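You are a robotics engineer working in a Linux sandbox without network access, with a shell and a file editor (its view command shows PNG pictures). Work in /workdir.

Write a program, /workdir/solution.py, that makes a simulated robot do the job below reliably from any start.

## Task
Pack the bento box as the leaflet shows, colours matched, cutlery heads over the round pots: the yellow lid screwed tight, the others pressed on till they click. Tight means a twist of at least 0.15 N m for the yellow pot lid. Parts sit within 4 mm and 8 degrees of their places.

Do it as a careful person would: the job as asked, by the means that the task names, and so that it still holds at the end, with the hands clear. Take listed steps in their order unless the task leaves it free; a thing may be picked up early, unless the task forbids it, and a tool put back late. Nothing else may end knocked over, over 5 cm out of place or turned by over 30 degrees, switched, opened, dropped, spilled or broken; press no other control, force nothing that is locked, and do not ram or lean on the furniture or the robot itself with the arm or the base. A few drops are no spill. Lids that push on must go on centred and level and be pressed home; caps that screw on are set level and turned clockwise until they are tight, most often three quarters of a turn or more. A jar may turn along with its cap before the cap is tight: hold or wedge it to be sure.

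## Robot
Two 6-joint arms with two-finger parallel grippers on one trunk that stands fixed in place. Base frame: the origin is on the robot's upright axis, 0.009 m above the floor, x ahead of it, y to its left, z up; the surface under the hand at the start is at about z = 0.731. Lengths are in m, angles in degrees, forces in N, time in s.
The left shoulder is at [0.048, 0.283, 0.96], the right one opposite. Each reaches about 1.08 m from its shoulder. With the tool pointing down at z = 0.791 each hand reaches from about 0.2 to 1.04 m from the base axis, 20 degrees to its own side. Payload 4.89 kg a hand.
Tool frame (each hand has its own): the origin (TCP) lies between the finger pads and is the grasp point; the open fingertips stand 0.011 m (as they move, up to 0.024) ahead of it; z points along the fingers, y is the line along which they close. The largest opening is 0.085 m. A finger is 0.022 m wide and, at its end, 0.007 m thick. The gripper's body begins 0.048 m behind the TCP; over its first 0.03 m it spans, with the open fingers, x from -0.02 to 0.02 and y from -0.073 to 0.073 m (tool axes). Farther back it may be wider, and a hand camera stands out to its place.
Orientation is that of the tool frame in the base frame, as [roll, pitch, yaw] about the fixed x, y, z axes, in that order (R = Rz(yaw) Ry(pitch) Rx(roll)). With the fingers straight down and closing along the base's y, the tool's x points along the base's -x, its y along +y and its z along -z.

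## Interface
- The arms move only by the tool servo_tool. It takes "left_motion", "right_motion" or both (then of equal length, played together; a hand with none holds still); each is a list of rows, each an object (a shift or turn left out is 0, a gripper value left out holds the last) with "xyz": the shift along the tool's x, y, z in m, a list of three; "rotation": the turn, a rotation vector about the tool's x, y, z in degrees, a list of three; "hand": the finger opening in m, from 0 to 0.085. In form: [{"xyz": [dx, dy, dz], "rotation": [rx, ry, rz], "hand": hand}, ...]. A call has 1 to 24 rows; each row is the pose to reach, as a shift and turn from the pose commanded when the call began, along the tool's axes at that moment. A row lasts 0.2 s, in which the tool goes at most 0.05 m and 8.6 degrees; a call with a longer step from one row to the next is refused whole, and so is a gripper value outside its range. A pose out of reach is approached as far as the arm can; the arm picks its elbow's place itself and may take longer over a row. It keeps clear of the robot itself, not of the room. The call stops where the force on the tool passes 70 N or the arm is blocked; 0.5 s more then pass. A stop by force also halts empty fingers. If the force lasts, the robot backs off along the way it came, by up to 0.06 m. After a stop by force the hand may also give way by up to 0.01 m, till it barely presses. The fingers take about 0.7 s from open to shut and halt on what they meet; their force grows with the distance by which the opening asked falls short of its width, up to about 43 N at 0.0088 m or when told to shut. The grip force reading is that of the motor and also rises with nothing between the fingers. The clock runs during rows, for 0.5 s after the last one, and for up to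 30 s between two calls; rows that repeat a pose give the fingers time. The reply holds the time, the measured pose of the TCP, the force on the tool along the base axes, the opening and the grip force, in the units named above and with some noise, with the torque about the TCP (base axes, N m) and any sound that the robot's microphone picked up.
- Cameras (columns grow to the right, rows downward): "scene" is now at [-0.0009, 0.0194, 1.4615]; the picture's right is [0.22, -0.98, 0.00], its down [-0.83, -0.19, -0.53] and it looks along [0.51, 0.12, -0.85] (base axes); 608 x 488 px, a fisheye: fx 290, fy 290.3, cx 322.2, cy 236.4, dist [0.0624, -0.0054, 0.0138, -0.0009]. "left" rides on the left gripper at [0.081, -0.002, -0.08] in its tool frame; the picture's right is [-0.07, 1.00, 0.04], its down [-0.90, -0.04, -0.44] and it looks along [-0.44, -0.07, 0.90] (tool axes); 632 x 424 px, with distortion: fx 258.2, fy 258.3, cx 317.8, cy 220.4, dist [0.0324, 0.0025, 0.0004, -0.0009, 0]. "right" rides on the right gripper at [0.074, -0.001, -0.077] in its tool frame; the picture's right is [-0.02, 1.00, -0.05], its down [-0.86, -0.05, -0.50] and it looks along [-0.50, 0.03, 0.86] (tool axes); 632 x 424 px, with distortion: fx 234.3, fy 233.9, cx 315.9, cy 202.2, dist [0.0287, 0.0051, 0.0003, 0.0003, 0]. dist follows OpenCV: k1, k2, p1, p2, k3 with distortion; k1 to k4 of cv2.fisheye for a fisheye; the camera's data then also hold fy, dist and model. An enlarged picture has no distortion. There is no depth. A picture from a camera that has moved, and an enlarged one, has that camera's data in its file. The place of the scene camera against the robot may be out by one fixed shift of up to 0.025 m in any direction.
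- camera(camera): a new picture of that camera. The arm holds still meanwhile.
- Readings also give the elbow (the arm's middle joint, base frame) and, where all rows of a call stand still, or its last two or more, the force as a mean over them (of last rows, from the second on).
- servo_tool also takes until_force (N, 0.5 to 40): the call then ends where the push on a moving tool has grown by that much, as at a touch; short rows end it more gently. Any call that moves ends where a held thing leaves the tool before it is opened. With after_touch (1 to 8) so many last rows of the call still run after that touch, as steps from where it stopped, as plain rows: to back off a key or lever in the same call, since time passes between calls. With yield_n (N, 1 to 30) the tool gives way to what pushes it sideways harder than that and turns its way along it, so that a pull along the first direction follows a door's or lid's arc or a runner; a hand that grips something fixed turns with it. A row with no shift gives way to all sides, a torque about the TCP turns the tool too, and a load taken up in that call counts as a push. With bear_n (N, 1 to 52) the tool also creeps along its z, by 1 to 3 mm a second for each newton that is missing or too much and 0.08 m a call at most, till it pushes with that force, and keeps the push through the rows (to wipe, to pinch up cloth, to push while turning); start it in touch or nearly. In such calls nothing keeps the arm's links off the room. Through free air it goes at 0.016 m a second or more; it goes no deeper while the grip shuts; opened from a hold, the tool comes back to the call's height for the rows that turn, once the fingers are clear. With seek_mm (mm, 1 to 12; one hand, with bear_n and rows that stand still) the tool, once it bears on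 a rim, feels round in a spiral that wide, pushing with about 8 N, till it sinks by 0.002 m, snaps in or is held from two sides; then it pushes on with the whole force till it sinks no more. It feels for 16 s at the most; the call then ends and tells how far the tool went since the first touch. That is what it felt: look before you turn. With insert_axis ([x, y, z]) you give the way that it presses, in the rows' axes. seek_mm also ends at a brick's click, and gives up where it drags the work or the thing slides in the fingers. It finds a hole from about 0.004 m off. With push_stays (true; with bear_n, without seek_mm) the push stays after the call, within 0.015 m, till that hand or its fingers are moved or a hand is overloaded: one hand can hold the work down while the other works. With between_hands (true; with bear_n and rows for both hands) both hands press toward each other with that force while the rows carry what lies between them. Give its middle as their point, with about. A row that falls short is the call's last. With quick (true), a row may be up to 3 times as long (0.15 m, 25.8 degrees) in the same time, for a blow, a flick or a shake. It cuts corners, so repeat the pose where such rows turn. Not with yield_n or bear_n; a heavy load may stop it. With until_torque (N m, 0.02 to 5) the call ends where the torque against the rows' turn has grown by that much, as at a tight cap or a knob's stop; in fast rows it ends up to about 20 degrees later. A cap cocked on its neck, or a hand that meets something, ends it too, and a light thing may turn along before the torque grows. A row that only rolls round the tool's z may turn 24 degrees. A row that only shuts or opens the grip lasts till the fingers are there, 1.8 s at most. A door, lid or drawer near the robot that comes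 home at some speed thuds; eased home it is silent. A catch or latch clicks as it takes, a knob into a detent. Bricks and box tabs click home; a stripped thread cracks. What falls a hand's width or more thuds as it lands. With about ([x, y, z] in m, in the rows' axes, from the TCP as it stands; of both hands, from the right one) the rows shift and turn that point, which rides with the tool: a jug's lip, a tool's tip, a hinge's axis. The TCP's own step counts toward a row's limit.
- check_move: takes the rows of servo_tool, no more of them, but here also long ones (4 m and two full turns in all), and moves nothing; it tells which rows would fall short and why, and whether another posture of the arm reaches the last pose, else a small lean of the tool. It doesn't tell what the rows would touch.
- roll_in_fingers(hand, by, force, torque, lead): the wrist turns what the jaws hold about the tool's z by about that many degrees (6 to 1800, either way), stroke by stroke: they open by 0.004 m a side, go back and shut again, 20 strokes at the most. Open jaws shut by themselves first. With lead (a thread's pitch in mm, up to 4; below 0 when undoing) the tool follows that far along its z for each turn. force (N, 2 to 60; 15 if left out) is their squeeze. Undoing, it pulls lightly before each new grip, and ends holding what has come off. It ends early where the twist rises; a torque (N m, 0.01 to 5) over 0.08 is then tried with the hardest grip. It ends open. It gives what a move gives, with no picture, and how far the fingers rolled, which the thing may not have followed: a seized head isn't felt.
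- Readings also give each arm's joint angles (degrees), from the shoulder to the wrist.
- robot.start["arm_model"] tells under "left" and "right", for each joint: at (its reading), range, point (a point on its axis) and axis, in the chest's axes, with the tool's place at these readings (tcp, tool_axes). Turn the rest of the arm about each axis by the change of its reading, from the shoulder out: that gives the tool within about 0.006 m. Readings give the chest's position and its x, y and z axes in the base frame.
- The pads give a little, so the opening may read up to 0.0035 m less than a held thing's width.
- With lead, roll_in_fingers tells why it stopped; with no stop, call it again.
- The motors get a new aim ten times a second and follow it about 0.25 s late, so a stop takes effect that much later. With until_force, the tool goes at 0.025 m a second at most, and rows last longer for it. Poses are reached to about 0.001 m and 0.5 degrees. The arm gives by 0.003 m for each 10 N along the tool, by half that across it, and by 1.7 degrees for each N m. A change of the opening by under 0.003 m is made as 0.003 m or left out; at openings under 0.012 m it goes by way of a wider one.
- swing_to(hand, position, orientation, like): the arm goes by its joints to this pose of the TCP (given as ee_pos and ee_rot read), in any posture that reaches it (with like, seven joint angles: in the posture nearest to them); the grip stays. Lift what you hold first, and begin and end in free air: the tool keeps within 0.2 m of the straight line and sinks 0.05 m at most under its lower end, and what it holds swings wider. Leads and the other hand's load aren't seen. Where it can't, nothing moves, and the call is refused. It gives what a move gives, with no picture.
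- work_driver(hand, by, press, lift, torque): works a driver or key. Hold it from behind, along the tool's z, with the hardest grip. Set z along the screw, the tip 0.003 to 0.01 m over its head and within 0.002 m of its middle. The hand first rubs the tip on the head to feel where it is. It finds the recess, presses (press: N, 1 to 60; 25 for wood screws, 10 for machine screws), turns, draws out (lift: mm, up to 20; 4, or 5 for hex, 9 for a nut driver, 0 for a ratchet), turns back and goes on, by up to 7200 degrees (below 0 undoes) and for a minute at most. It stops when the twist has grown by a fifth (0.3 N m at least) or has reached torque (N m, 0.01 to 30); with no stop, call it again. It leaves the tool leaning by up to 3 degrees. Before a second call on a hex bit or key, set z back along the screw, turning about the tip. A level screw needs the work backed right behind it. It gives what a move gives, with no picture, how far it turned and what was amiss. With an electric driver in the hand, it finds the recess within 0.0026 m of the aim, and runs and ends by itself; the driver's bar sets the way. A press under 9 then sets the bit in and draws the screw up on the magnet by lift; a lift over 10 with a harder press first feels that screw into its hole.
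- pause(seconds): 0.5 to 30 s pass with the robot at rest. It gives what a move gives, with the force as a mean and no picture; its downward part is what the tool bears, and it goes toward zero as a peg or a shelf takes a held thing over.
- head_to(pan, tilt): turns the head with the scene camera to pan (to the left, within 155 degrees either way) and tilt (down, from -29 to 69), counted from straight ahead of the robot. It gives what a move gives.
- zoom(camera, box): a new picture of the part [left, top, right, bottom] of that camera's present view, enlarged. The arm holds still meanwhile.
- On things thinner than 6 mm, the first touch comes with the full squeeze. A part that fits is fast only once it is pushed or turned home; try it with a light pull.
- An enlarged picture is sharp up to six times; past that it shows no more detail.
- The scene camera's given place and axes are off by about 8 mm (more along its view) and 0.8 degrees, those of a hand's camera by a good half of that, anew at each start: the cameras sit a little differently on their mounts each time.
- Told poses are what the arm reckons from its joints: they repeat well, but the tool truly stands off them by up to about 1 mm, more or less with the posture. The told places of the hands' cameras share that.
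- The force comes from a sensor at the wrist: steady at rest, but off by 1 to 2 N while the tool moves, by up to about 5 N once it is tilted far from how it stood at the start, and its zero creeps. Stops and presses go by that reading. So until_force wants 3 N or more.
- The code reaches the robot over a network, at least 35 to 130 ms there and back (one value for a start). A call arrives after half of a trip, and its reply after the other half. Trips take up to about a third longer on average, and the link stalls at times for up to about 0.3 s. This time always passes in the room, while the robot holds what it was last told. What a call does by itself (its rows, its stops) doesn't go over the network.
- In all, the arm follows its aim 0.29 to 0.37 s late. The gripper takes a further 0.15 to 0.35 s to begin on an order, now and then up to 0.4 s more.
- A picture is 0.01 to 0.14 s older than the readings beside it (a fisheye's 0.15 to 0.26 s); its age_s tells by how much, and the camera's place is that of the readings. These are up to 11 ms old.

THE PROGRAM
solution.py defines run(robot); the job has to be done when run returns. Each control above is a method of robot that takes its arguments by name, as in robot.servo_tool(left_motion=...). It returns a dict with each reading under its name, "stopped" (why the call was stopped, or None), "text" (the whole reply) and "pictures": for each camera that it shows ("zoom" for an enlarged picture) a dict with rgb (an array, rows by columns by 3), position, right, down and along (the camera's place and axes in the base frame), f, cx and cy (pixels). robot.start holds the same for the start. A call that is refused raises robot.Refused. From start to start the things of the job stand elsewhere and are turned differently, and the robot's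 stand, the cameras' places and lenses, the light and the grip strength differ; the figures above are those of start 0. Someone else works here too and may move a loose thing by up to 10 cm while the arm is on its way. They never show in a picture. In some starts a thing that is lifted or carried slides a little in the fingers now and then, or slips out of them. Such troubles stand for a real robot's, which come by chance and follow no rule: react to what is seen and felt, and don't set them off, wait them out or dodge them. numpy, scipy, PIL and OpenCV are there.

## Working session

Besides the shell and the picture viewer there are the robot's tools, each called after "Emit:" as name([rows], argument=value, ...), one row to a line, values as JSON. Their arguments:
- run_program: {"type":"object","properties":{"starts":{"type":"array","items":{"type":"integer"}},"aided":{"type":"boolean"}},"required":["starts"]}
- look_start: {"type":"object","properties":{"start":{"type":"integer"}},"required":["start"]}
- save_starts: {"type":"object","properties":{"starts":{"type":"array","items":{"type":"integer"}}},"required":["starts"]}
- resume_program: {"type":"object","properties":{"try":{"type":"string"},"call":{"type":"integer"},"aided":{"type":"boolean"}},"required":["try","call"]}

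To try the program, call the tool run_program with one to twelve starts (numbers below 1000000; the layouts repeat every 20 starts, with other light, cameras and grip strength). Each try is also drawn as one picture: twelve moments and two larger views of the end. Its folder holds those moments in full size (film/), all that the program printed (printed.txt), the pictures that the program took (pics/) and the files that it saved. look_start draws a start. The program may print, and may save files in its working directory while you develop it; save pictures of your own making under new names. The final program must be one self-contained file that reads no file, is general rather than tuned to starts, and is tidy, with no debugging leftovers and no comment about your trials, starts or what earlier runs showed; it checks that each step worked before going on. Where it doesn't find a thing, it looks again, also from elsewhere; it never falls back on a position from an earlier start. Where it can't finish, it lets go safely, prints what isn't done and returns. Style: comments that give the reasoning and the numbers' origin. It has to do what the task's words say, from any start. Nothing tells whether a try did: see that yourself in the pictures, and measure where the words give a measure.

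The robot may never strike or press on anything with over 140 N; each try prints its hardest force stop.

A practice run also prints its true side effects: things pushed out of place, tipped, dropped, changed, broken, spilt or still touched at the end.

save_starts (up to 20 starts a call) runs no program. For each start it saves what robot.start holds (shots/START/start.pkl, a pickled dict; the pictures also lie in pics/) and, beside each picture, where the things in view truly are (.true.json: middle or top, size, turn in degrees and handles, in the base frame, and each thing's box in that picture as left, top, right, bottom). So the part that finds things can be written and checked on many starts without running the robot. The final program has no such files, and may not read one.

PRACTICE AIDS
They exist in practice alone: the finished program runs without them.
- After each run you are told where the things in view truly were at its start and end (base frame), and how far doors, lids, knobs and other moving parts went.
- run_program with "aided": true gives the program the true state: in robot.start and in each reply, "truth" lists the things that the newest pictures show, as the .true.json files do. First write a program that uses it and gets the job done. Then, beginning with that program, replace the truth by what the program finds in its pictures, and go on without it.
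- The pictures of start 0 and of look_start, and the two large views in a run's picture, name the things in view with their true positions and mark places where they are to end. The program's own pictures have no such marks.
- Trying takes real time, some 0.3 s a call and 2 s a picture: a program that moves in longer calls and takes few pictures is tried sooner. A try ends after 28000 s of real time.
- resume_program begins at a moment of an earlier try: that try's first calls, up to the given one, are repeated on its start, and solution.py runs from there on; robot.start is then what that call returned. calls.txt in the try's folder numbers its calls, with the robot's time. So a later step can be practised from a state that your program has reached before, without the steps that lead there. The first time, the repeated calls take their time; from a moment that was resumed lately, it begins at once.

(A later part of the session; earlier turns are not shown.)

```bash
cd /workdir; cat src/d_scene.py
```

```text
# ------------------------------------------------------------------------------ the work place

NOMINAL_TABLE = 0.735       # about where the task puts the table; measured before any grasp
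WORK_AREA = ((0.22, 0.95), (-0.72, 0.66))
FOUND = 0.5                 # a search's quality from which a part counts as found
LIKELY = 0.4                # ... and from which it is worth a close look
LEAN = twist((0, 0, 0), (0, np.radians(30), 0))     # of the leaflet, about its foot line
DOTS = Shape(BOX_HALF, 14.5, BOX_HEIGHT, 360,
             [marking('dot', oval(11, 11, seat), FLOOR + 0.3) for seat in SEATS.values()],
             [patch('teal', (-78, -40, 40, 78), (-43, 0, 43), FLOOR)]
             + [patch(colour, *np.add.outer(SEATS[colour], (-3, 3)), FLOOR)
                for colour in ('green', 'red')])


def around(pose, distance):
    return [(middle - distance, middle + distance) for middle in pose[:2, 3]]


def across_leaflet(foot, picture, points):
    """How far aside of the leaflet's middle the lines of sight to these points cross its plane."""
    eye, points = (apply(inverse(foot @ LEAN), v).T for v in (picture.pose[:3, 3], points))
    return eye[1] + (points[1] - eye[1]) * eye[0] / (eye[0] - points[0])


class Workplace:
    """What is known of the table: its height, the scale, the box and the loose parts."""

    def __init__(self, robot):
        self.robot = robot
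        self.hands = [Hand(robot, 'left'), Hand(robot, 'right')]
        self.head = Camera(robot, 'scene')
        self.table, self.scale, self.box = NOMINAL_TABLE, 1.0, None
        self.loose = []         # (name, pose) of the parts that lie on the table
        self.disproved = []     # ... and of those that a close look did not bear out
        self.leaflet, self.leaflet_half = pose_of((2, 0, 0)), 0.0     # out of the way until seen

    @property
    def mm(self):
        """One nominal millimetre in metres."""
        return self.scale * MM

    @property
    def clear_height(self):
        """TCP height at which the shut fingertips pass 20 mm over the box, the tallest part."""
        return self.table + BOX_HEIGHT * self.mm + 0.045

    def hull(self, shape, pose, margin=0.0):
        grown = shape.hull + margin * np.sign(shape.hull) * (1, 1, 0)
        return apply(sized(pose, self.scale), grown)

    def set_wrist(self, hand, flipped):
        if hand.flipped != flipped:
            hand.flip(self.clear_height + 0.07)     # the swing may sink by 50 mm

    def park(self, hand):
        """Out of the other arm's way and of the head camera's view."""
        self.set_wrist(hand, False)
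        goal = tool_pose((0.45, 0.42 * hand.sign, 1.05), 0)
        if np.linalg.norm(hand.position - goal[:3, 3]) > 0.02:
            hand.travel(goal, self.clear_height + 0.03)

    def make_ready(self, hand, flipped=False):
        self.park(self.hands[hand.side == 'left'])
        self.set_wrist(hand, flipped)

    def head_pictures(self):
        """The work area in overlapping enlargements of about a pixel to the millimetre."""
        for hand in self.hands:
            self.park(hand)
        xs, (y_low, y_high) = WORK_AREA
        return [self.head.enlarge(told_pose(self.head.lens),
                                  [(x, middle + y, self.table) for x in xs for y in (-0.3, 0.3)])
                for middle in np.linspace(y_low + 0.3, y_high - 0.3, 3)]

    def teal_spots(self, pictures):
        """Middles of the large teal areas (the box and its lid), those without a handle first."""
        (x_low, x_high), (y_low, y_high) = WORK_AREA
        grid = np.mgrid[x_low:x_high:0.005, y_low:y_high:0.005]
        places = np.dstack([*grid, np.full(grid[0].shape, self.table + 0.035)])
        teal, white = (sum(p.coloured(p.project(places), colour) for p in pictures) > 0
                       for colour in ('teal', 'white'))
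        share = cv2.GaussianBlur(teal - 3.0 * white, (0, 0), 8)
        spots = []
        while len(spots) < 3 and share.max() > 0.3:
            spots.append(places.reshape(-1, 3)[share.argmax()])
            share[np.linalg.norm(places - spots[-1], axis=2) < 0.16] = 0
        return spots

    def spot_dots(self, hand, middle, yaw, height, aside):
        """Look into the empty box from a given side.  Returns the picture and the box's pose and
        scale that explain its dots, or None."""
        over = pose_of((*middle[:2], self.table + height), yaw)
        hand.travel(over @ pose_of((0.01, aside, 0)) @ DOWNWARD, self.clear_height, opening=0.085)
        picture = hand.look(apply(pose_of((*middle[:2], self.table + 0.06), yaw),
                                  [(x, y, 0) for x in (-0.12, 0.13) for y in (-0.13, 0.13)]), 7 * MM)
        found = [(quality, pose, scale) for scale in (0.94, 1.0, 1.06)
                 for quality, pose in search(DOTS, scale, picture, around(over, 0.12), self.table,
                                             step=6.0, rise=15.0, count=1)]
        quality, pose, scale = max(found, key=lambda entry: entry[0], default=(0, None, None))
        return (picture, pose, scale) if quality > FOUND else None

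    def calibrate(self, hand, middle):
        """Find how the hand's camera really sits, with the box's pose and the scale.

        Turning the wrist shows the camera's offset from the tool's axis, shifting it gives the
        scale, and a touch on the box's floor gives the offset along the axis.
        """
        self.make_ready(hand)
        views = []
        for yaw, height, aside in ((0, 0.24, 0), (0, 0.2, 0.08), (0, 0.2, -0.08),
                                   (-100, 0.19, 0), (0, 0.14, 0), (100, 0.19, 0)):
            if yaw > 0:     # the last view then shows that the box has stood still meanwhile
                floor = self.touch_floor(hand, views[-1][1])
            view = self.spot_dots(hand, middle, yaw, height, aside)
            if view is None and not views:
                raise Setback('the box is not where it seemed to be')
            if view:
                views.append(view)
                middle = view[1][:3, 3]
        pictures = [view[0] for view in views]
        guess = pose_of((*middle[:2], self.table), yaw_of(views[-1][1]))
        dots = np.array([(*seat, FLOOR) for seat in SEATS.values()])
        seen = np.array([p.project(apply(sized(pose, scale), dots)) for p, pose, scale in views])
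        # The camera's error (5 mm and half a degree), the box's pose, the scale.
        spread = np.array([0.005] * 3 + [0.01] * 3 + [0.03, 0.03, 0.02, 0.1, 0.1])

        def to_camera(x, picture):
            return (inverse(picture.told @ twist(x[:3], x[3:6]))
                    @ sized(guess @ twist(x[6:9], (0, 0, x[9])), 1 + x[10]))

        def misses(x):
            pixels = [p.pixels(apply(to_camera(x, p), dots)) for p in pictures]
            return np.r_[(pixels - seen).ravel(), x / spread]

        rough = least_squares(misses, np.zeros(11), x_scale=spread)
        fine, support = fit_edges(EMPTY_BOX, pictures, lambda x, p: to_camera(rough.x + x, p),
                                  spread, 3.0)
        if len(views) < 5 or abs(rough.fun).max() > 5 or support < 0.6:
            raise Setback('the views of the box do not agree')
        x = rough.x + fine
        box, scale = guess @ twist(x[6:9], (0, 0, x[9])), 1 + x[10]
        rise = floor - FLOOR * scale * MM - box[2, 3]
        along_tool = inverse(hand.mount) @ pose_of((0, 0, -rise)) @ hand.mount
        hand.camera.error = along_tool @ twist(x[:3], x[3:6])
        self.box, self.scale = raised(box, rise), scale
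        self.table = self.box[2, 3]
        return scale

    def touch_floor(self, hand, box):
        """The height of the box's floor, felt where the seats leave the most of it free.  Of two
        touches the lower counts, in case one should meet a seat's ring."""
        heights = []
        for aside in (0.008, 0.02):
            above = tool_pose((*apply(box, (aside, 0, 0))[:2], self.clear_height + 0.02),
                              wrap(yaw_of(box) + 90, 180))
            hand.move(above, opening=0.02)
            met = hand.feel(raised(above, -0.08), step=5 * MM)
            if met or hand.feel(raised(above, -0.14), 3.0, 1.5 * MM):
                heights.append(hand.position[2] - tip_reach(0.02))
            hand.move(above)
        if not heights or abs(min(heights) - box[2, 3]) > 0.035:
            raise Setback("the box's floor was not felt")
        return min(heights)

    def box_guesses(self):
        """Where the box may be: where it was, where the head sees teal, or anywhere ahead."""
        if self.box is not None:
            yield self.box[:3, 3]
        for count in (1, 2, 3):
            yield from self.teal_spots(self.head_pictures())[:count]
        yield from (np.array((x, y, 0)) for x in (0.5, 0.66) for y in (0, 0.2, -0.2))

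    def set_up(self):
        scales = []
        for hand in self.hands:
            for middle in self.box_guesses():
                try:
                    scales.append(self.calibrate(hand, middle))
                    break
                except Setback as setback:
                    print(f'{setback}; looking again')
            else:
                raise Setback('the empty box was not found')
        self.scale = np.mean(scales)
        pictures = self.head_pictures()
        self.calibrate_head()
        self.spot_leaflet()
        self.survey(pictures, SHAPES)

    def calibrate_head(self):
        """The head camera's shift follows from where it sees the box."""
        told = told_pose(self.head.lens)
        picture = self.head.enlarge(told, self.hull(BOX, self.box, 60))
        for quality, seen in search(BOX, self.scale, picture, around(self.box, 0.07), self.table,
                                    step=8.0, rise=15.0)[:1]:
            if quality > FOUND:
                self.head.error = inverse(told) @ pose_of(self.box[:3, 3] - seen[:3, 3]) @ told

    def spot_leaflet(self):
        """The hands have to keep off the leaflet, the largest white area behind the box.
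        Notes the middle of its foot line and its half width."""
        picture = self.head.enlarge(told_pose(self.head.lens),
                                    [(x, y, self.table) for x in (0.6, 1.15) for y in (-0.55, 0.55)])
        grid = np.mgrid[0.6:1.15:0.003, -0.55:0.55:0.003]
        places = np.dstack([*grid, np.full(grid[0].shape, self.table)])
        paleness = sample(picture.smooth, picture.project(places)).min(2)
        white = paleness > 0.7 * np.percentile(paleness, 92)
        areas = label(uniform_filter(1.0 * white, 5) > 0.5)[0]      # across its ruled lines
        white = areas == 1 + np.bincount(areas.ravel(), minlength=2)[1:].argmax()
        front = places[white & (white.cumsum(0) == 1)]
        if not 0.35 < 0.003 * len(front) < 0.8:
            return      # unseen, it is still felt: the hands go down on guard
        # Parts may hide stretches of the foot: the line with the most points on it is taken.
        foot = max((pose_of(point, yaw) for point in front[::5] for yaw in range(-25, 26)),
                   key=lambda line: (abs(apply(inverse(line), front)[:, 0]) < 0.003).sum())
        low, high = np.percentile(across_leaflet(foot, picture, places[white]), (10, 90))
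        self.leaflet = foot @ pose_of((0, (low + high) / 2, 0))
        self.leaflet_half = (high - low) / 2 / 0.8

    def leaflet_gap(self, points):
        """How far the points keep off the leaflet's stand, less what the head may be out by."""
        x, y, _ = apply(inverse(self.leaflet @ LEAN), points).T
        return np.maximum(-x, abs(y) - self.leaflet_half).min() - 0.005

    def spot_box(self, pictures):
        """Find the box anew after it has been moved."""
        found = [entry for picture in pictures for entry in search(
            BOX, self.scale, picture, around(self.box, 0.14), self.table, step=6.0)]
        quality, pose = max(found, key=lambda entry: entry[0], default=(0, None))
        if quality > FOUND:
            self.note_box(pose)
        return quality > FOUND

    def note_box(self, pose):
        """Its outline is the same both ways round; the way that the dots showed is kept."""
        self.box = pose_of((*pose[:2, 3], self.table),
                           yaw_of(self.box) + wrap(yaw_of(pose) - yaw_of(self.box), 180))

    def stand_height(self, name):
        """The dividers stand 5.5 mm up, in the slots of their rack."""
        return self.table + (5.5 * self.mm if name == 'divider' else 0)

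    def find(self, name, picture, region, z, **options):
        """Where a part is seen, as (quality, name, pose).  The leaflet's edge is no divider."""
        return [(quality, name, raised(pose, z - pose[2, 3]))
                for quality, pose in search(SHAPES[name], self.scale, picture, region, z, **options)
                if name != 'divider' or (inverse(self.leaflet) @ pose)[0, 3] < 0
                or abs(across_leaflet(self.leaflet, picture, pose[:3, 3] + 0.044 * UP))
                > self.leaflet_half + 0.015]

    def on_other_part(self, name, pose):
        """Whether a third of the part's outline would lie on a part that has been noted."""
        hull = self.hull(SHAPES[name], pose)
        return any((abs(apply(inverse(sized(place, self.scale)), hull)[:, :2])
                    < SHAPES[other].half + 4).all(1).mean() > 1 / 3 or apart(pose, place) < 0.022
                   for other, place in self.loose)

    def distrust(self, name, pose):
        """Each sighting that was not borne out weakens the later ones, most at the same place."""
        return sum(0.3 if apart(pose, place) < 0.022 else 0.07
                   for other, place in self.disproved if other == name)

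    def survey(self, pictures, names):
        """Note where the named parts are seen.  Each place goes to the shape that fits it best,
        to a divider last, as the white edges of other parts may pass for one."""
        for picture in pictures:        # so that a part counts even if the box hides half of it
            picture.hide(self.hull(BOX, self.box, 2)[len(BOX.footprint):])
        found = [(quality - self.distrust(name, pose), name, pose)
                 for sought, picture in product(names, pictures)
                 for quality, name, pose in self.find(sought, picture, WORK_AREA,
                                                      self.stand_height(sought), rise=8.0, count=6)
                 if any(hand.distance(pose) < REACH for hand in self.hands)]
        self.loose = []
        for quality, name, pose in sorted(found, key=lambda e: (e[1] == 'divider') / 5 - e[0]):
            missing = sum(other == name for other, _ in self.loose) < 1 + (name == 'divider')
            if missing and quality > LIKELY and not self.on_other_part(name, pose):
                self.loose.append((name, pose))
```

```bash
cd /workdir; sed -n 1,330p src/e_job.py
```

```text
# ----------------------------------------------------------------------------------- the job

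LID_OF = {'lettuce tub': 'green', 'mince tub': 'brown', 'salsa pot': 'red', 'dressing pot': 'yellow'}
STEPS = [['ice pack'], ['divider', 'divider'], list(LID_OF),
         [f'{colour} lid' for colour in LID_OF.values()],
         ['cutlery rest'], ['spoon', 'fork'], ['box lid']]
RACK = Shape((38, 11), 2, 22, 180, [rim('tint', rounded(38, 11, 2), 22)], [])
# Where a part that caught on its guides is tried next (tool axes): steps of about its play.
NUDGES = [pose_of((x * MM, y * MM, 0)) for x, y in (
    (0, 0.9), (0, -0.9), (1.4, 0), (-1.4, 0), (1.4, 0.9), (-1.4, -0.9), (1.4, -0.9), (-1.4, 0.9),
    (2.8, 0), (-2.8, 0))]
PATIENCE = 8        # setbacks in a row after which the job is given up
KNUCKLE = 0.036     # the knuckles, 38 mm above the fingertips, have to stay over the box's rim


class Part:
    """How a part is taken and where it goes, in nominal millimetres.

    width, tips, top: its width between the pads, the fingertips' lowest and highest level on it,
        and its height there.
    along: the places along it where it may be taken, the best first.
    on, places: what it goes on, and its places (x, y, z, yaw) in that thing's frame.
    entry, proud: the heights over its place at which it meets its guides, and up to which it may
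        stand when it has been set between them.
    aside: how far the tool stands off (m, its x and y) so that the part does not hide its place.
    """

    def __init__(self, width, tips, top, along, on, places, entry, proud, aside=(0, 0)):
        self.width, self.tips, self.top, self.along = width, tips, top, along
        self.on, self.places, self.entry, self.proud, self.aside = on, places, entry, proud, aside


PARTS = {
    'ice pack': Part(24, (24, 36), 44, (0,), 'box', [(0, 0, FLOOR, 90)], 68, 14),
    'divider': Part(4, (26, 38), 44, (0, -12, 12), 'box',
                    [(x, 0, FLOOR, 0) for x in (-58.7, 58.7)], 68, 14, (0, 0.03)),
    'cutlery rest': Part(54, (2, 2), 14, (0, -15, 15, -30, 30), 'box', [(0, 0, 48, 0)], 24, 3.5),
    'box lid': Part(16, (19, 27), 34.5, (0,), 'box', [(0, 0, 64.4, 0)], 8, 3.5, (0, 0.045)),
}
for piece, lane in LANES.items():       # taken between the rest's posts
    PARTS[piece] = Part(12, (2.5, 4), 9, (-22, -10, -38), 'cutlery rest',
                        [(-0.3, lane, REST_TOP, 0)], 8, 1.3, (0.035, 0))
for container, hue in LID_OF.items():
    # Round things go in with the fingers along the box, where there is the most room.
    oblong = SHAPES[container].symmetry > 0
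    grips = (0, -8, 8) if oblong else (0,)
    PARTS[container] = Part(2 * SHAPES[container].half[1], (26, 33), 38, grips, 'box',
                            [(*SEATS[hue], FLOOR, 0 if oblong else 90)], 6, 2)
    PARTS[f'{hue} lid'] = Part(2 * SHAPES[f'{hue} lid'].half[1], (5 if oblong else 3.5, 6), 11,
                               grips, container, [(0, 0, 30, 0)], 9,
                               6.8 if hue == 'yellow' else 4, (-0.045, 0))


class Packer(Workplace):
    def __init__(self, robot):
        super().__init__(robot)
        self.to_do = [list(step) for step in STEPS]
        self.packed = {}        # name: pose in the box's frame
        self.racks = []
        self.failed_grasps = []

    def in_frame(self, x, y, z, yaw=0.0):
        return pose_of(np.multiply((x, y, z), self.mm), yaw)

    def place_of(self, name):
        """Where the next part of this name belongs, in the box's frame."""
        part = PARTS[name]
        place = self.in_frame(*part.places[self.to_do[0].count(name) - 1])
        if name == 'divider':       # its inner slot is in the ice pack, which has 1.5 mm of play
            inner, reach = self.packed['ice pack'][:2, 3], 100 * self.mm * np.sign(place[0, 3])
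            return place @ pose_of((*inner / 2, 0), -np.degrees(inner[1] / reach))
        return place if part.on == 'box' else self.packed[part.on] @ place

    # ------------------------------------------------------------------------------- taking

    def obstacles(self, pose):
        """Points on all that stands round the part at pose."""
        things = [(SHAPES[name], place) for name, place in self.loose if apart(place, pose) > 0.015]
        things += [(BOX, self.box)] + [(RACK, place) for place in self.racks]
        return np.vstack([self.hull(*thing) for thing in things])

    def room(self, tool, opening, pose):
        """The gap between the gripper and all that stands round the part at pose."""
        x, y, z = apply(inverse(tool), self.obstacles(pose)).T
        gaps = []
        for xs, ys, zs in gripper_blocks(opening):
            # Heights are known better than places, so a gap overhead counts threefold.
            gaps += [np.max([xs[0] - x, x - xs[1], ys[0] - y, y - ys[1], 3 * (z - zs[1])], 0).min(),
                     self.leaflet_gap(apply(tool, list(product(xs, ys, zs))))]
        return min(gaps)

    def gap(self, name, pose, place):
        """The level gap to all other things if the part at pose lay at place instead."""
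        middles = [other[:3, 3] for _, other in self.loose] + [self.box[:3, 3]]
        points = apply(inverse(place), np.vstack([self.obstacles(pose), middles]))
        return (abs(points[:, :2]) - SHAPES[name].half * self.mm).max(1).min()

    def hand_for(self, pose):
        return max(self.hands, key=lambda hand: hand.sign * pose[1, 3])

    def best_grasp(self, name, pose):
        """(merit, hand, tool pose, opening) of the grasp with the most room."""
        part, shape = PARTS[name], SHAPES[name]
        width = part.width * self.mm
        over_rim = self.table + BOX_HEIGHT * self.mm - KNUCKLE - pose[2, 3]
        low, high = np.multiply(part.tips, self.mm)
        if name in LID_OF:
            low = max(low, over_rim - FLOOR * self.mm)
        tips = [low, np.clip(over_rim, low, high)]
        hand = self.hand_for(pose)
        grasps = []
        for along, tip, turn in product(part.along, tips,
                                        range(0, 360, 180 if shape.symmetry else 15)):
            grip = tool_pose((along * self.mm, 0, tip + tip_reach(width)), turn)
            tools = [pose @ grip]
            if shape.symmetry == 360:
                tools.append(self.box @ self.place_of(name) @ grip)
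            # A camera on the robot's side stays clear of the leaflet.
            cost = (MM * (part.along.index(along) + tips.index(tip))
                    + 2 * MM * (yaw_of(tools[0]) / 180) ** 2
                    + 3 * MM * hand.is_near(tools[0]) + (hand.distance(tools[0]) > REACH)
                    + sum(abs(wrap(hand.wrist(tool) + 180 * (hand.is_near(tool) != hand.flipped)))
                          > WRIST_RANGE for tool in tools)
                    + 10 * MM * sum(apart(tool, tools[0]) < 4 * MM
                                    and abs(turn_between(tool, tools[0])[2]) < 20
                                    for tool in self.failed_grasps))
            for play in (0.012, 0.007) if width > 0.01 else (0.012,):
                merit = min(self.room(tools[0], width + play, pose), 0.005) + 0.3 * play - cost
                grasps.append((merit, hand, tools[0], width + play))
        return max(grasps, key=lambda grasp: grasp[0])

    def hide_packed(self, pictures):
        """Mask those of this step's parts that are in place, as they look like the next one."""
        for picture, name in product(pictures, self.packed.keys() & STEPS[-len(self.to_do)]):
            picture.hide(self.hull(SHAPES[name], self.box @ self.packed[name], 1.5))

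    def recognise(self, picture, pose, distance, heights):
        """The best match near a pose among this step's parts, as (name, pose), or None."""
        self.hide_packed([picture])
        found = [entry for name, z in product(sorted(set(self.to_do[0])), heights)
                 for entry in self.find(name, picture, around(pose, distance), z)]
        quality, name, place = max(found, key=lambda entry: entry[0], default=(0, None, None))
        return (name, place) if quality > FOUND else None

    def forget(self, pose):
        self.loose = [entry for entry in self.loose if apart(entry[1], pose) > 0.015]

    def doubt(self, name, pose, reason):
        """A close look has not borne out a part's place."""
        self.forget(pose)
        self.disproved.append((name, pose))
        raise Setback(f'the {name} {reason}')

    def wanted(self):
        """This step's parts whose places are known."""
        return [entry for entry in self.loose if entry[0] in self.to_do[0]]

    def look_from_above(self, spot, heights):
        """Look for this step's parts round a spot, with the nearer hand's camera."""
        hand = self.hand_for(spot)
        self.make_ready(hand)
        hand.travel(tool_pose((*spot[:2, 3], self.clear_height + 0.07), 0), self.clear_height,
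                    opening=0.085)
        seen = self.recognise(hand.look(), spot, 0.17, heights)
        if seen:
            self.forget(seen[1])
            self.loose.append(seen)

    def look_about(self):
        """Look for this step's parts: with the head, then in the box, then all over the table."""
        pictures = self.head_pictures()
        self.spot_box(pictures)
        self.survey(pictures, {name for step in self.to_do for name in step})
        if not self.wanted():
            levels = {0, FLOOR, 34, 42, 48, 56}     # the floor and what may stand on it
            self.look_from_above(self.box, [self.table + level * self.mm for level in levels])
        for y, x in product((-0.15, -0.42, 0.15, 0.42), (0.43, 0.66)):
            if not self.wanted():
                self.look_from_above(pose_of((x, y, 0)), [self.stand_height(self.to_do[0][0])])

    def approach(self):
        """Bring a hand over one of this step's parts, and follow the part until it is seen to lie
        still right under the fingers.  Returns its name, its pose, the grasp and the picture."""
        if not self.wanted():
            self.look_about()
        if not self.wanted():
            raise Setback(f'no {self.to_do[0][0]} is to be seen')
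        name, pose = noted = max(self.wanted(), key=lambda entry: self.best_grasp(*entry)[0])
        grasp = self.best_grasp(name, pose)
        for near in (False, True, True, True):
            _, hand, tool, opening = grasp
            if hand.distance(tool) > REACH:
                break
            self.make_ready(hand, hand.is_near(tool))
            height = self.clear_height + (0 if near else 0.04)
            hand.travel(raised(tool, height - tool[2, 3]), height, opening=0.085)
            picture = hand.look(self.hull(SHAPES[name], pose, 25))
            seen = (self.recognise(picture, pose, 0.016, [pose[2, 3]])
                    or self.recognise(hand.look(), pose, 0.13, [pose[2, 3]]))
            self.forget(pose)
            if seen is None:
                break
            self.forget(seen[1])
            self.loose.append(seen)
            still = near and apart(seen[1], pose) < 3 * MM
            name, pose = seen
            grasp = self.best_grasp(name, pose)
            if still and grasp[1] is hand:
                return name, pose, grasp, picture
        self.forget(pose)
        self.doubt(*noted, 'is not where it was seen')

    def grips(self, hand, name):
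        """Close the fingers, gently on the thin cups.  Returns whether the part is between them."""
        width = PARTS[name].width * self.mm
        squeeze = 0.004 if name in LID_OF else 0.012
        hand.holding = None
        hand.fingers(width - squeeze)
        if -0.75 * min(squeeze, width, 0.006) < hand.opening - width < 2 * MM:
            hand.holding = name
        return hand.holding == name

    def drag_clear(self, hand, name, pose):
        """Slide a flat part to where there is room to grip it, under the shut fingertips."""
        def merit(shift):
            squeeze = min(self.gap(name, pose, shift @ pose), 3 * MM)
            return self.best_grasp(name, shift @ pose)[0] + 3 * squeeze - 0.01 * apart(shift @ pose, pose)

        self.forget(pose)
        steps = np.linspace(-0.03, 0.03, 7)
        shift = max((pose_of((x, y, 0)) for x, y in product(steps, steps)), key=merit)
        middle = pose[:3, 3] + tip_reach(0) * UP
        tool = max((tool_pose(middle, hand.heading(middle) + turn) for turn in range(-150, 151, 15)),
                   key=lambda tool: self.room(raised(tool, 7 * self.mm), 0, pose))
        self.withdraw(hand)
        hand.move(raised(tool, self.clear_height - tool[2, 3]), opening=0)
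        hand.feel(tool, step=3 * MM)
        if hand.position[2] < middle[2] + (PARTS[name].top + 3) * self.mm:
            hand.follow(hand.line(hand.aim, shift @ hand.aim, 4 * MM), bear_n=6)
        hand.lift_off()
        self.loose.append((name, shift @ pose))

    def take(self):
        """Grip one of this step's parts.  Returns the hand, the part's name and its pose."""
        name, pose, (_, hand, tool, opening), high_view = self.approach()
        shape, top = SHAPES[name], pose[2, 3] + PARTS[name].top * self.mm
        hand.move(raised(tool, self.clear_height - tool[2, 3]), opening=opening)
        met = hand.feel(raised(tool, top + tip_reach(opening) + 4 * MM - tool[2, 3]), step=5 * MM)
        low_view = hand.look(self.hull(shape, pose, 12))
        seen, support = fit_standing(shape, self.scale, [low_view], pose, rise=0)
        if support < LIKELY or apart(seen, pose) > 4 * MM:
            self.doubt(name, pose, 'is no longer where it was seen')
        # A part that has fallen may stand on something; two views give its level within 2 mm.
        level = fit_standing(shape, self.scale, [high_view, low_view], seen, rise=5)[0]
        if abs(level - seen)[2, 3] > 3 * MM:
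            seen = level
        tool = pose_of((seen - pose)[:3, 3]) @ tool
        if met or hand.feel(tool, step=3 * MM) or not self.grips(hand, name):
            self.failed_grasps.append(tool)
            hand.fingers(opening)
            if PARTS[name].top < 15 and self.room(tool, opening, pose) < 2 * MM:
                self.drag_clear(hand, name, pose)
            raise Setback(f'the fingers did not get round the {name}')
        self.forget(pose)
        pose = pose_of(seen[:3, 3], yaw_of(seen if shape.symmetry else tool))
        if name == 'divider':
            self.racks.append(raised(pose, self.table - pose[2, 3]))
        return hand, name, pose

    def lift(self, hand, name, pose):
        """Returns the part's pose in the hand."""
        held = inverse(tool_pose(hand.position, yaw_of(hand.pose))) @ pose
        held[1, 3], held[:3, :3] = 0, held[:3, :3].round()    # the pads centre it and square it
        hand.rise(0.02, step=0.006)
        above = raised(hand.aim, self.carry_height - (hand.pose @ held)[2, 3])
        hand.move(above, self.before_leaflet(name, above), step=0.015)
        return held

    def before_leaflet(self, name, tool):
        """The nearest pose from which a carried part can be turned and moved aside freely."""
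        radius = max(np.linalg.norm(SHAPES[name].half) * self.mm, 0.07)
        overlap = (inverse(self.leaflet) @ tool)[0, 3] + radius - 0.03   # it leans away that far
        return pose_of(-max(overlap, 0) * self.leaflet[:3, 0]) @ tool

    # ------------------------------------------------------------------------------ placing

    @property
    def carry_height(self):
        """Height of a carried part's underside: low, in case it should fall."""
        return self.table + BOX_HEIGHT * self.mm + 0.012

    def over(self, goal, held):
        return raised(goal, self.carry_height - (goal @ held)[2, 3])

    def goal_for(self, hand, name, held, like=None):
        """The tool pose that puts the held part in its place; of equal ones, the nearest to the
        yaw 'like', else the one with the camera on the robot's side."""
        turns = (0,) if SHAPES[name].symmetry == 360 else (0, 180)
        goals = [self.box @ self.place_of(name) @ pose_of(yaw=turn) @ inverse(held) for turn in turns]
        return min(goals, key=lambda goal: (abs(hand.wrist(goal)) > WRIST_RANGE,
                                            abs(wrap(yaw_of(goal) - (like or 0)))))

    def find_box(self, hand, tool, aside=0.0, cover=None):
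        """Measure the box with the tool at this height and turn.  The camera sees little behind
        itself, so it goes over the near wall.  cover: what the hand holds, in the tool's frame."""
        for enough in (0.7, 0.45):
            back = abs((inverse(self.box) @ tool)[:2, 0]) @ BOX_HALF * self.mm - hand.mount[0, 3]
            station = pose_of((*(self.box - tool)[:2, 3], 0)) @ tool
            hand.travel(station @ pose_of((back - 0.005, aside, 0)), station[2, 3])
            picture = hand.look(self.hull(BOX, self.box, 15), cover=cover)
            pose, support = fit_pose(BOX, self.scale, [picture], self.box, (2, 2, 0.3), (0, 0, 2))
            if support > enough:
                self.note_box(pose)
                return picture
            self.spot_box([hand.look(cover=cover), self.head.enlarge(
                told_pose(self.head.lens), self.hull(BOX, self.box, 120))])
        raise Setback('the box is not where it was')

    def sight_held(self, hand, name, held):
        """The part's pose in the hand.  It may have slid down between the pads, less likely in
        any other way, so a move is believed only where it fits the picture that much better."""
        shape = SHAPES[name]
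        picture = hand.look(self.hull(shape, hand.pose @ held, 14))

        def fit(along, drop, free_along, free_drop):
            guess = hand.pose @ pose_of((along * MM, 0, drop * MM)) @ held
            return fit_pose(shape, self.scale, [picture], guess, (free_along, 0.4, free_drop),
                            (0.1, free_along / 8, 0.2 if shape.symmetry else 0), pivot=hand.pose)
```

```bash
cd /workdir; sed -n 330,600p src/e_job.py; cat src/f_run.py; cat dev/build.sh dev/final.sh; ls dev
```

```text
                            (0.1, free_along / 8, 0.2 if shape.symmetry else 0), pivot=hand.pose)

        def merit(entry):
            move = inverse(hand.pose) @ entry[0] @ inverse(held)
            along, _, drop = move[:3, 3] / MM
            return entry[1] - 0.03 * (abs(along) + tilt_of(move) + max(-drop, 0.2 * drop))

        fits = [fit(0, 0, 0.5, 0.2)] + [fit(0, drop, 0.2, 5) for drop in (0, 5, 10)]
        fits += [fit(along, 4, 5, 5) for along in (0, -6, 6)]
        pose, support = max(fits, key=merit)
        if support < FOUND:
            raise Setback(f'the {name} is not seen in the fingers')
        return inverse(hand.pose) @ pose

    def remeasure(self, name, pictures, shift):
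        """Update the pose of a packed part that may have shifted (mm, along and across it)."""
        shape = RIBS if name == 'ice pack' else SHAPES[name].without_foot()
        self.hide_packed(pictures)
        pose, support = fit_pose(shape, self.scale, pictures, self.box @ self.packed[name],
                                 (*shift, 0), (0, 0, 1 if shape.symmetry else 0), 3.0)
        if support > LIKELY:
            self.packed[name] = inverse(self.box) @ pose

    def sight(self, hand, name, held):
        """From over the rim, measure the box, what the part goes on, and the held part."""
        part, cover = PARTS[name], self.hull(SHAPES[name], held, 4)
        pictures = [self.find_box(hand, self.over(self.goal_for(hand, name, held), held),
                                  part.aside[1], cover)]
        if name == 'divider':
            self.remeasure('ice pack', pictures, (1.5, 0))
        elif part.on != 'box':
            hover = self.over(self.goal_for(hand, name, held, yaw_of(hand.pose)), held)
            hand.move(hover @ pose_of((*part.aside, 0)))
            base = self.hull(SHAPES[part.on], self.box @ self.packed[part.on], 12)
            pictures.append(hand.look(base, cover=cover))
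            # The hand hides all that would tell where the rest lies lengthwise.
            self.remeasure(part.on, pictures, (0 if name in LANES else 1, 1))
        return self.sight_held(hand, name, held)

    def lower(self, hand, goal, part, nudges, seek=False, slid=0.0):
        """Lower the held part until it stands.  If it catches on its guides, it is lifted and
        tried a little aside, or with seek slid about on them.  Returns whether it stands at the
        right depth.  slid: how far it seems to have slid down in the fingers, which is unsure."""
        def height():       # the pads give by 0.1 mm a newton
            return hand.position[2] - goal[2, 3] + 0.1 * MM * hand.force[2]

        def set_down(tool):
            hand.feel(raised(tool, beyond - 1.5 * MM), step=1.5 * MM)
            if proud < height() < proud + 2.5 * MM:     # it may just hang askew in the fingers
                hand.bear(8)

        proud, beyond = part.proud * self.mm + slid / 5, -3.5 * MM - slid
        # A finger's sloping back may brush the box's rim on the way, which stops the first call.
        hand.feel(raised(goal, part.entry * self.mm + 3 * MM), step=4 * MM)
        set_down(goal)
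        if seek and height() > proud:
            hand.bear(8, seek_mm=4)
        for nudge in nudges:
            if height() > proud:
                hand.relax()
                hand.move(raised(hand.aim, 3 * MM), raised(goal @ nudge, height() + 4 * MM))
                set_down(goal @ nudge)
        return beyond < height() <= proud and np.linalg.norm(turn_between(goal, hand.pose)) < 4

    def box_is_there(self, hand, cover):
        """Whether the box has stood still while the hand went down into it."""
        picture = hand.look(cover=cover)
        return fit_pose(BOX, self.scale, [picture], self.box, (2, 2, 0.3), (0, 0, 2))[1] > LIKELY

    def off_the_wall(self, name, goal, held):
        """A finger is 13 mm thick, and a tub's lid leaves a nominal 12.4 mm to the box's wall.  So
        the hand leans inward, about the lid's inner edge; once let go, the lid drops level."""
        inward = np.sign((self.box - goal)[:3, 3] @ goal[:3, 1])
        lean = 2.3 * max(0, 13.3 - 12.4 * self.scale)
        edge = pose_of((0, inward * SHAPES[name].half[1] * self.mm, held[2, 3]))
        return goal @ edge @ twist((0, 0, 0), (inward * np.radians(lean), 0, 0)) @ inverse(edge)

    def nudges(self, name, goal):
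        """A divider's outer end enters its slot first, so it is first swung about that end."""
        if name != 'divider':
            return NUDGES
        end = inverse(goal) @ self.box @ self.in_frame(109 * np.sign(self.place_of(name)[0, 3]), 0, 0)
        return [end @ pose_of(yaw=yaw) @ inverse(end) for yaw in (0.5, -0.5)] + NUDGES

    def set_in(self, hand, name, held):
        part = PARTS[name]
        cramped, depth = part.on.endswith('tub'), held[2, 3]
        for attempt in range(3):
            held = self.sight(hand, name, held)
            if held[2, 3] < depth + 2 * MM:     # the picture tells depth only to within 2 mm
                held[2, 3] = depth
            goal = self.goal_for(hand, name, held, yaw_of(hand.pose))
            if cramped:
                goal = self.off_the_wall(name, goal, held)
            hover = self.over(goal, held)
            hand.move(hover, step=0.02)
            # A part that has slid in the fingers also stops high, so it is soon looked at again.
            # Seeking can swivel a long part in the fingers, so there it comes last.
            if self.lower(hand, goal, part, self.nudges(name, goal)[:None if attempt else 4],
                          seek=attempt >= (0 if cramped else 1 if 'lid' in name else 2),
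                          slid=held[2, 3] - depth):
                if apart(hand.pose, goal) > 3 * MM:     # seeking drags the light box along
                    self.box[:2, 3] += (hand.pose - goal)[:2, 3]
                on_floor = part.places[0][2] == FLOOR   # where the depth is right anywhere
                if attempt or not on_floor or self.box_is_there(hand, self.hull(SHAPES[name], held)):
                    return
            hand.move(raised(hand.aim, 0.01), hover, step=0.008)
        raise Setback(f'the {name} does not go in')

    def put_down(self, hand, name, tool):
        """Set the held part down with the tool at this pose or, failing that, where it is."""
        above = raised(tool, self.carry_height - self.table)
        try:
            hand.travel(self.before_leaflet(name, above), above[2, 3])
            hand.move(above)
            self.lower(hand, tool, PARTS[name], NUDGES)
        except Setback:
            if self.grips(hand, name):
                hand.holding = None
                hand.feel(raised(hand.aim, tool[2, 3] - hand.aim[2, 3]))

    def set_aside(self, hand, name, pose, grasp, place):
        """Part with a thing that was taken at pose, with the tool at grasp; at place if it can."""
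        if self.grips(hand, name):
            self.put_down(hand, name, place @ inverse(pose) @ grasp)
        self.let_go(hand, name)
        below = hand.pose @ inverse(grasp) @ pose
        self.loose.append((name, pose_of((*below[:2, 3], place[2, 3]), yaw_of(below))))

    def free_place(self, hand, name, pose):
        """The place with the most room for a part, further ahead or further in on the table."""
        def merit(place):
            near = any(hand.is_near(place @ pose_of((x, 0, 0))) for x in (-0.03, 0, 0.03))
            return min(self.gap(name, pose, place), 0.04) - 0.02 * apart(place, pose) - near

        return max((pose_of((x, -hand.sign * y, self.table - pose[2, 3])) @ pose
                    for x, y in product(np.arange(0, 0.25, 0.015), repeat=2)), key=merit)

    def let_go(self, hand, name):
        hand.holding = None
        hand.relax()
        hand.fingers(max(PARTS[name].width * self.mm + 0.003, 0.014))
        self.withdraw(hand)

    def withdraw(self, hand):
        if hand.position[2] < self.clear_height + 0.02:
            hand.rise(0.015, step=0.004)
            hand.rise(max(0.01, self.clear_height - hand.position[2]))

    def lean_on(self, hand, name, yaw):
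        """Set the shut fingertips on the middle of a lid.  Returns how high the lid stands."""
        pose = self.box @ self.place_of(name)
        goal = tool_pose(pose[:3, 3] + (PARTS[name].top * self.mm + tip_reach(0)) * UP, yaw)
        hand.move(raised(goal, hand.position[2] - goal[2, 3]))
        if hand.opening > 2 * MM:
            hand.fingers(0)
        if not hand.feel(raised(goal, 0.008), step=5 * MM):
            hand.feel(raised(goal, -0.004), step=1.5 * MM)
        height = hand.position[2] - goal[2, 3]
        if not -2.5 * MM < height < (PARTS[name].proud + 1) * self.mm:
            raise Setback(f'the {name} does not lie true')
        return height

    def press_home(self, hand, name, clicks):
        """Press until the lid has clicked, or at least has sunk as it does then.  Push fits take
        up to 45 N."""
        height = self.lean_on(hand, name, yaw_of(hand.pose))
        for force in (15, 30, 52):
            hand.bear(force)
            if hand.clicks > clicks:
                break
        hand.lift_off()
        if hand.clicks == clicks:
            sunk = height - self.lean_on(hand, name, yaw_of(hand.pose))
            hand.lift_off()
            if sunk < 0.9 * MM:
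                raise Setback(f'the {name} does not click')

    def screw_tight(self, hand):
        """There is no room to hold the pot, so it is wedged by pressing it on the box's floor.
        A grip slides at 25 N, too little for that, so the fingertips turn the lid from on top.
        Each newton holds the pot with about 0.006 N m."""
        def stroke(force, torque):
            heights.append(self.lean_on(hand, 'yellow lid', 72))
            stopped = hand.screw(144, force, torque)
            hand.lift_off()
            return stopped

        heights = []
        if not (any(stroke(30, 0.12) and heights[-1] < 2.5 * MM for _ in range(8))
                and any(stroke(52, torque) for torque in (0.24, 0.24, 0.21, 0.18, 0.16))):
            raise Setback('the yellow lid does not get tight')

    def rides_on_stop(self, shape, picture, pose):
        """Whether a piece of cutlery lies with its head on the lane's stop, which is 6 mm high."""
        tipped, _ = fit_pose(shape, self.scale, [picture], pose, (2, 2, 0), (0, 3, 2),
                             pivot=pose @ self.in_frame(-shape.half[0], 0, 0))
        return 2 * shape.half[0] * tipped[2, 0] > 3 or apart(tipped, pose) > 3 * MM

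    def inspect(self, hand, name):
        """Check in a picture that the part is in its place, and note its exact pose."""
        shape, place = SHAPES[name].without_foot(), self.place_of(name)
        enough = 0.45 if name in ('ice pack', 'divider') else 0.65      # slots shade their ends
        for side, turn in enumerate((0, 90)):
            above = tool_pose((*hand.position[:2], self.clear_height + 0.03),
                              yaw_of(self.box @ place) + turn)
            # Cutlery is looked at from its handle's end, all else from the robot's side.
            if abs(hand.wrist(above)) > WRIST_RANGE if name in LANES else abs(yaw_of(above)) > 90:
                above = above @ pose_of(yaw=180)
            hand.travel(above, above[2, 3], opening=0.085)
            pictures = [] if name == 'box lid' else [self.find_box(hand, above)]
            above[:2, 3] = (self.box @ place)[:2, 3]
            hand.move(above @ pose_of((shape.half[side] * self.mm - hand.mount[0, 3] - 0.012, 0, 0)))
            pictures.append(hand.look(self.hull(shape, self.box @ place, 12)))
            pose, support = fit_pose(shape, self.scale, pictures[-1:], self.box @ place, (2, 2, 0),
                                     (0, 0, 2 if shape.symmetry else 0), 3.0)
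            if support < enough or colour_match(shape, self.scale, pictures[-1], pose) < FOUND:
                continue
            if name in LANES:
                if self.rides_on_stop(shape, pictures[-1], pose):
                    break
                for picture in pictures:        # the rest may have slid along with it
                    picture.hide(self.hull(shape, pose, 1.5))
                self.remeasure('cutlery rest', pictures, (2, 2))
            if apart(pose, self.box @ self.place_of(name)) < 3.5 * MM:
                self.packed[name] = inverse(self.box) @ pose
                return
        self.loose.append((name, self.box @ place))
        raise Setback(f'the {name} is not seen in its place')

    def pack_one(self):
        hand, name, pose = self.take()
        grasp, clicks = hand.pose, hand.clicks
        try:
            held = self.lift(hand, name, pose)
            if hand.flipped:            # in which posture it does not get to the box
                return self.set_aside(hand, name, pose, grasp, self.free_place(hand, name, pose))
            self.set_in(hand, name, held)
            if name == 'yellow lid':    # the fingers keep it level until its thread has caught
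                hand.screw(48, 8, 0.15)
        except Setback:
            self.set_aside(hand, name, pose, grasp, pose)
            raise
        self.let_go(hand, name)
        if name == 'yellow lid':
            self.screw_tight(hand)
        elif name.endswith('lid'):
            self.press_home(hand, name, clicks)
        self.inspect(hand, name)
        self.to_do[0].remove(name)
        self.to_do = [step for step in self.to_do if step]

    def pack(self):
        setbacks = 0
        while self.to_do:
            try:
                self.pack_one()
                setbacks = 0
            except Setback as setback:
                setbacks += 1
                if setbacks == PATIENCE:
                    raise
                print(f'{setback}; trying again')
                for hand in self.hands:
                    self.withdraw(hand)


def run(robot):
    packer = Packer(robot)
    try:
        packer.set_up()
        packer.pack()
        print('The bento box is packed and shut.')
    except (Setback, robot.Refused) as reason:
        print(f"Giving up: {reason}.  Not done: {', '.join(sum(packer.to_do, []))}.")
    for hand in packer.hands:
        try:
            packer.park(hand)
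        except (Setback, robot.Refused) as reason:
            print(f'The {hand.side} hand is not parked: {reason}.')
cd /workdir && cat src/[a-e]_*.py dev/tail.py > solution.py && python3 -m py_compile solution.py
cd /workdir && cat src/[a-f]_*.py > solution.py && python3 -m py_compile solution.py
base0.py
base1.py
brown.py
build.sh
cfg.json
check.py
check2.py
colors.py
cols.py
cut.py
dims.py
ed.py
expo.py
final.sh
heights.py
held.py
k.sh
leaf.py
leaf2.py
leaf3.py
leaf4.py
leaf5.py
leaf6.py
levels.py
m1.py
m2.py
m3.py
m4.py
m5.py
m6.py
m7.py
miss.py
off.py
pitch.py
refit.py
rest.py
s.sh
shots.py
show.py
slips.py
sum.py
surv.py
surv1.py
surv2.py
surv3.py
surv4.py
t1.py
t2.py
t3.py
tail.py
tail_survey.py
torq.py
two.py
v.sh
w2.py
w3.py
w4.py
w5.py
w6.py
wall.py
x1.py
x2.py
x3.py
x4.py
x_drag.py
x_stop.py
```

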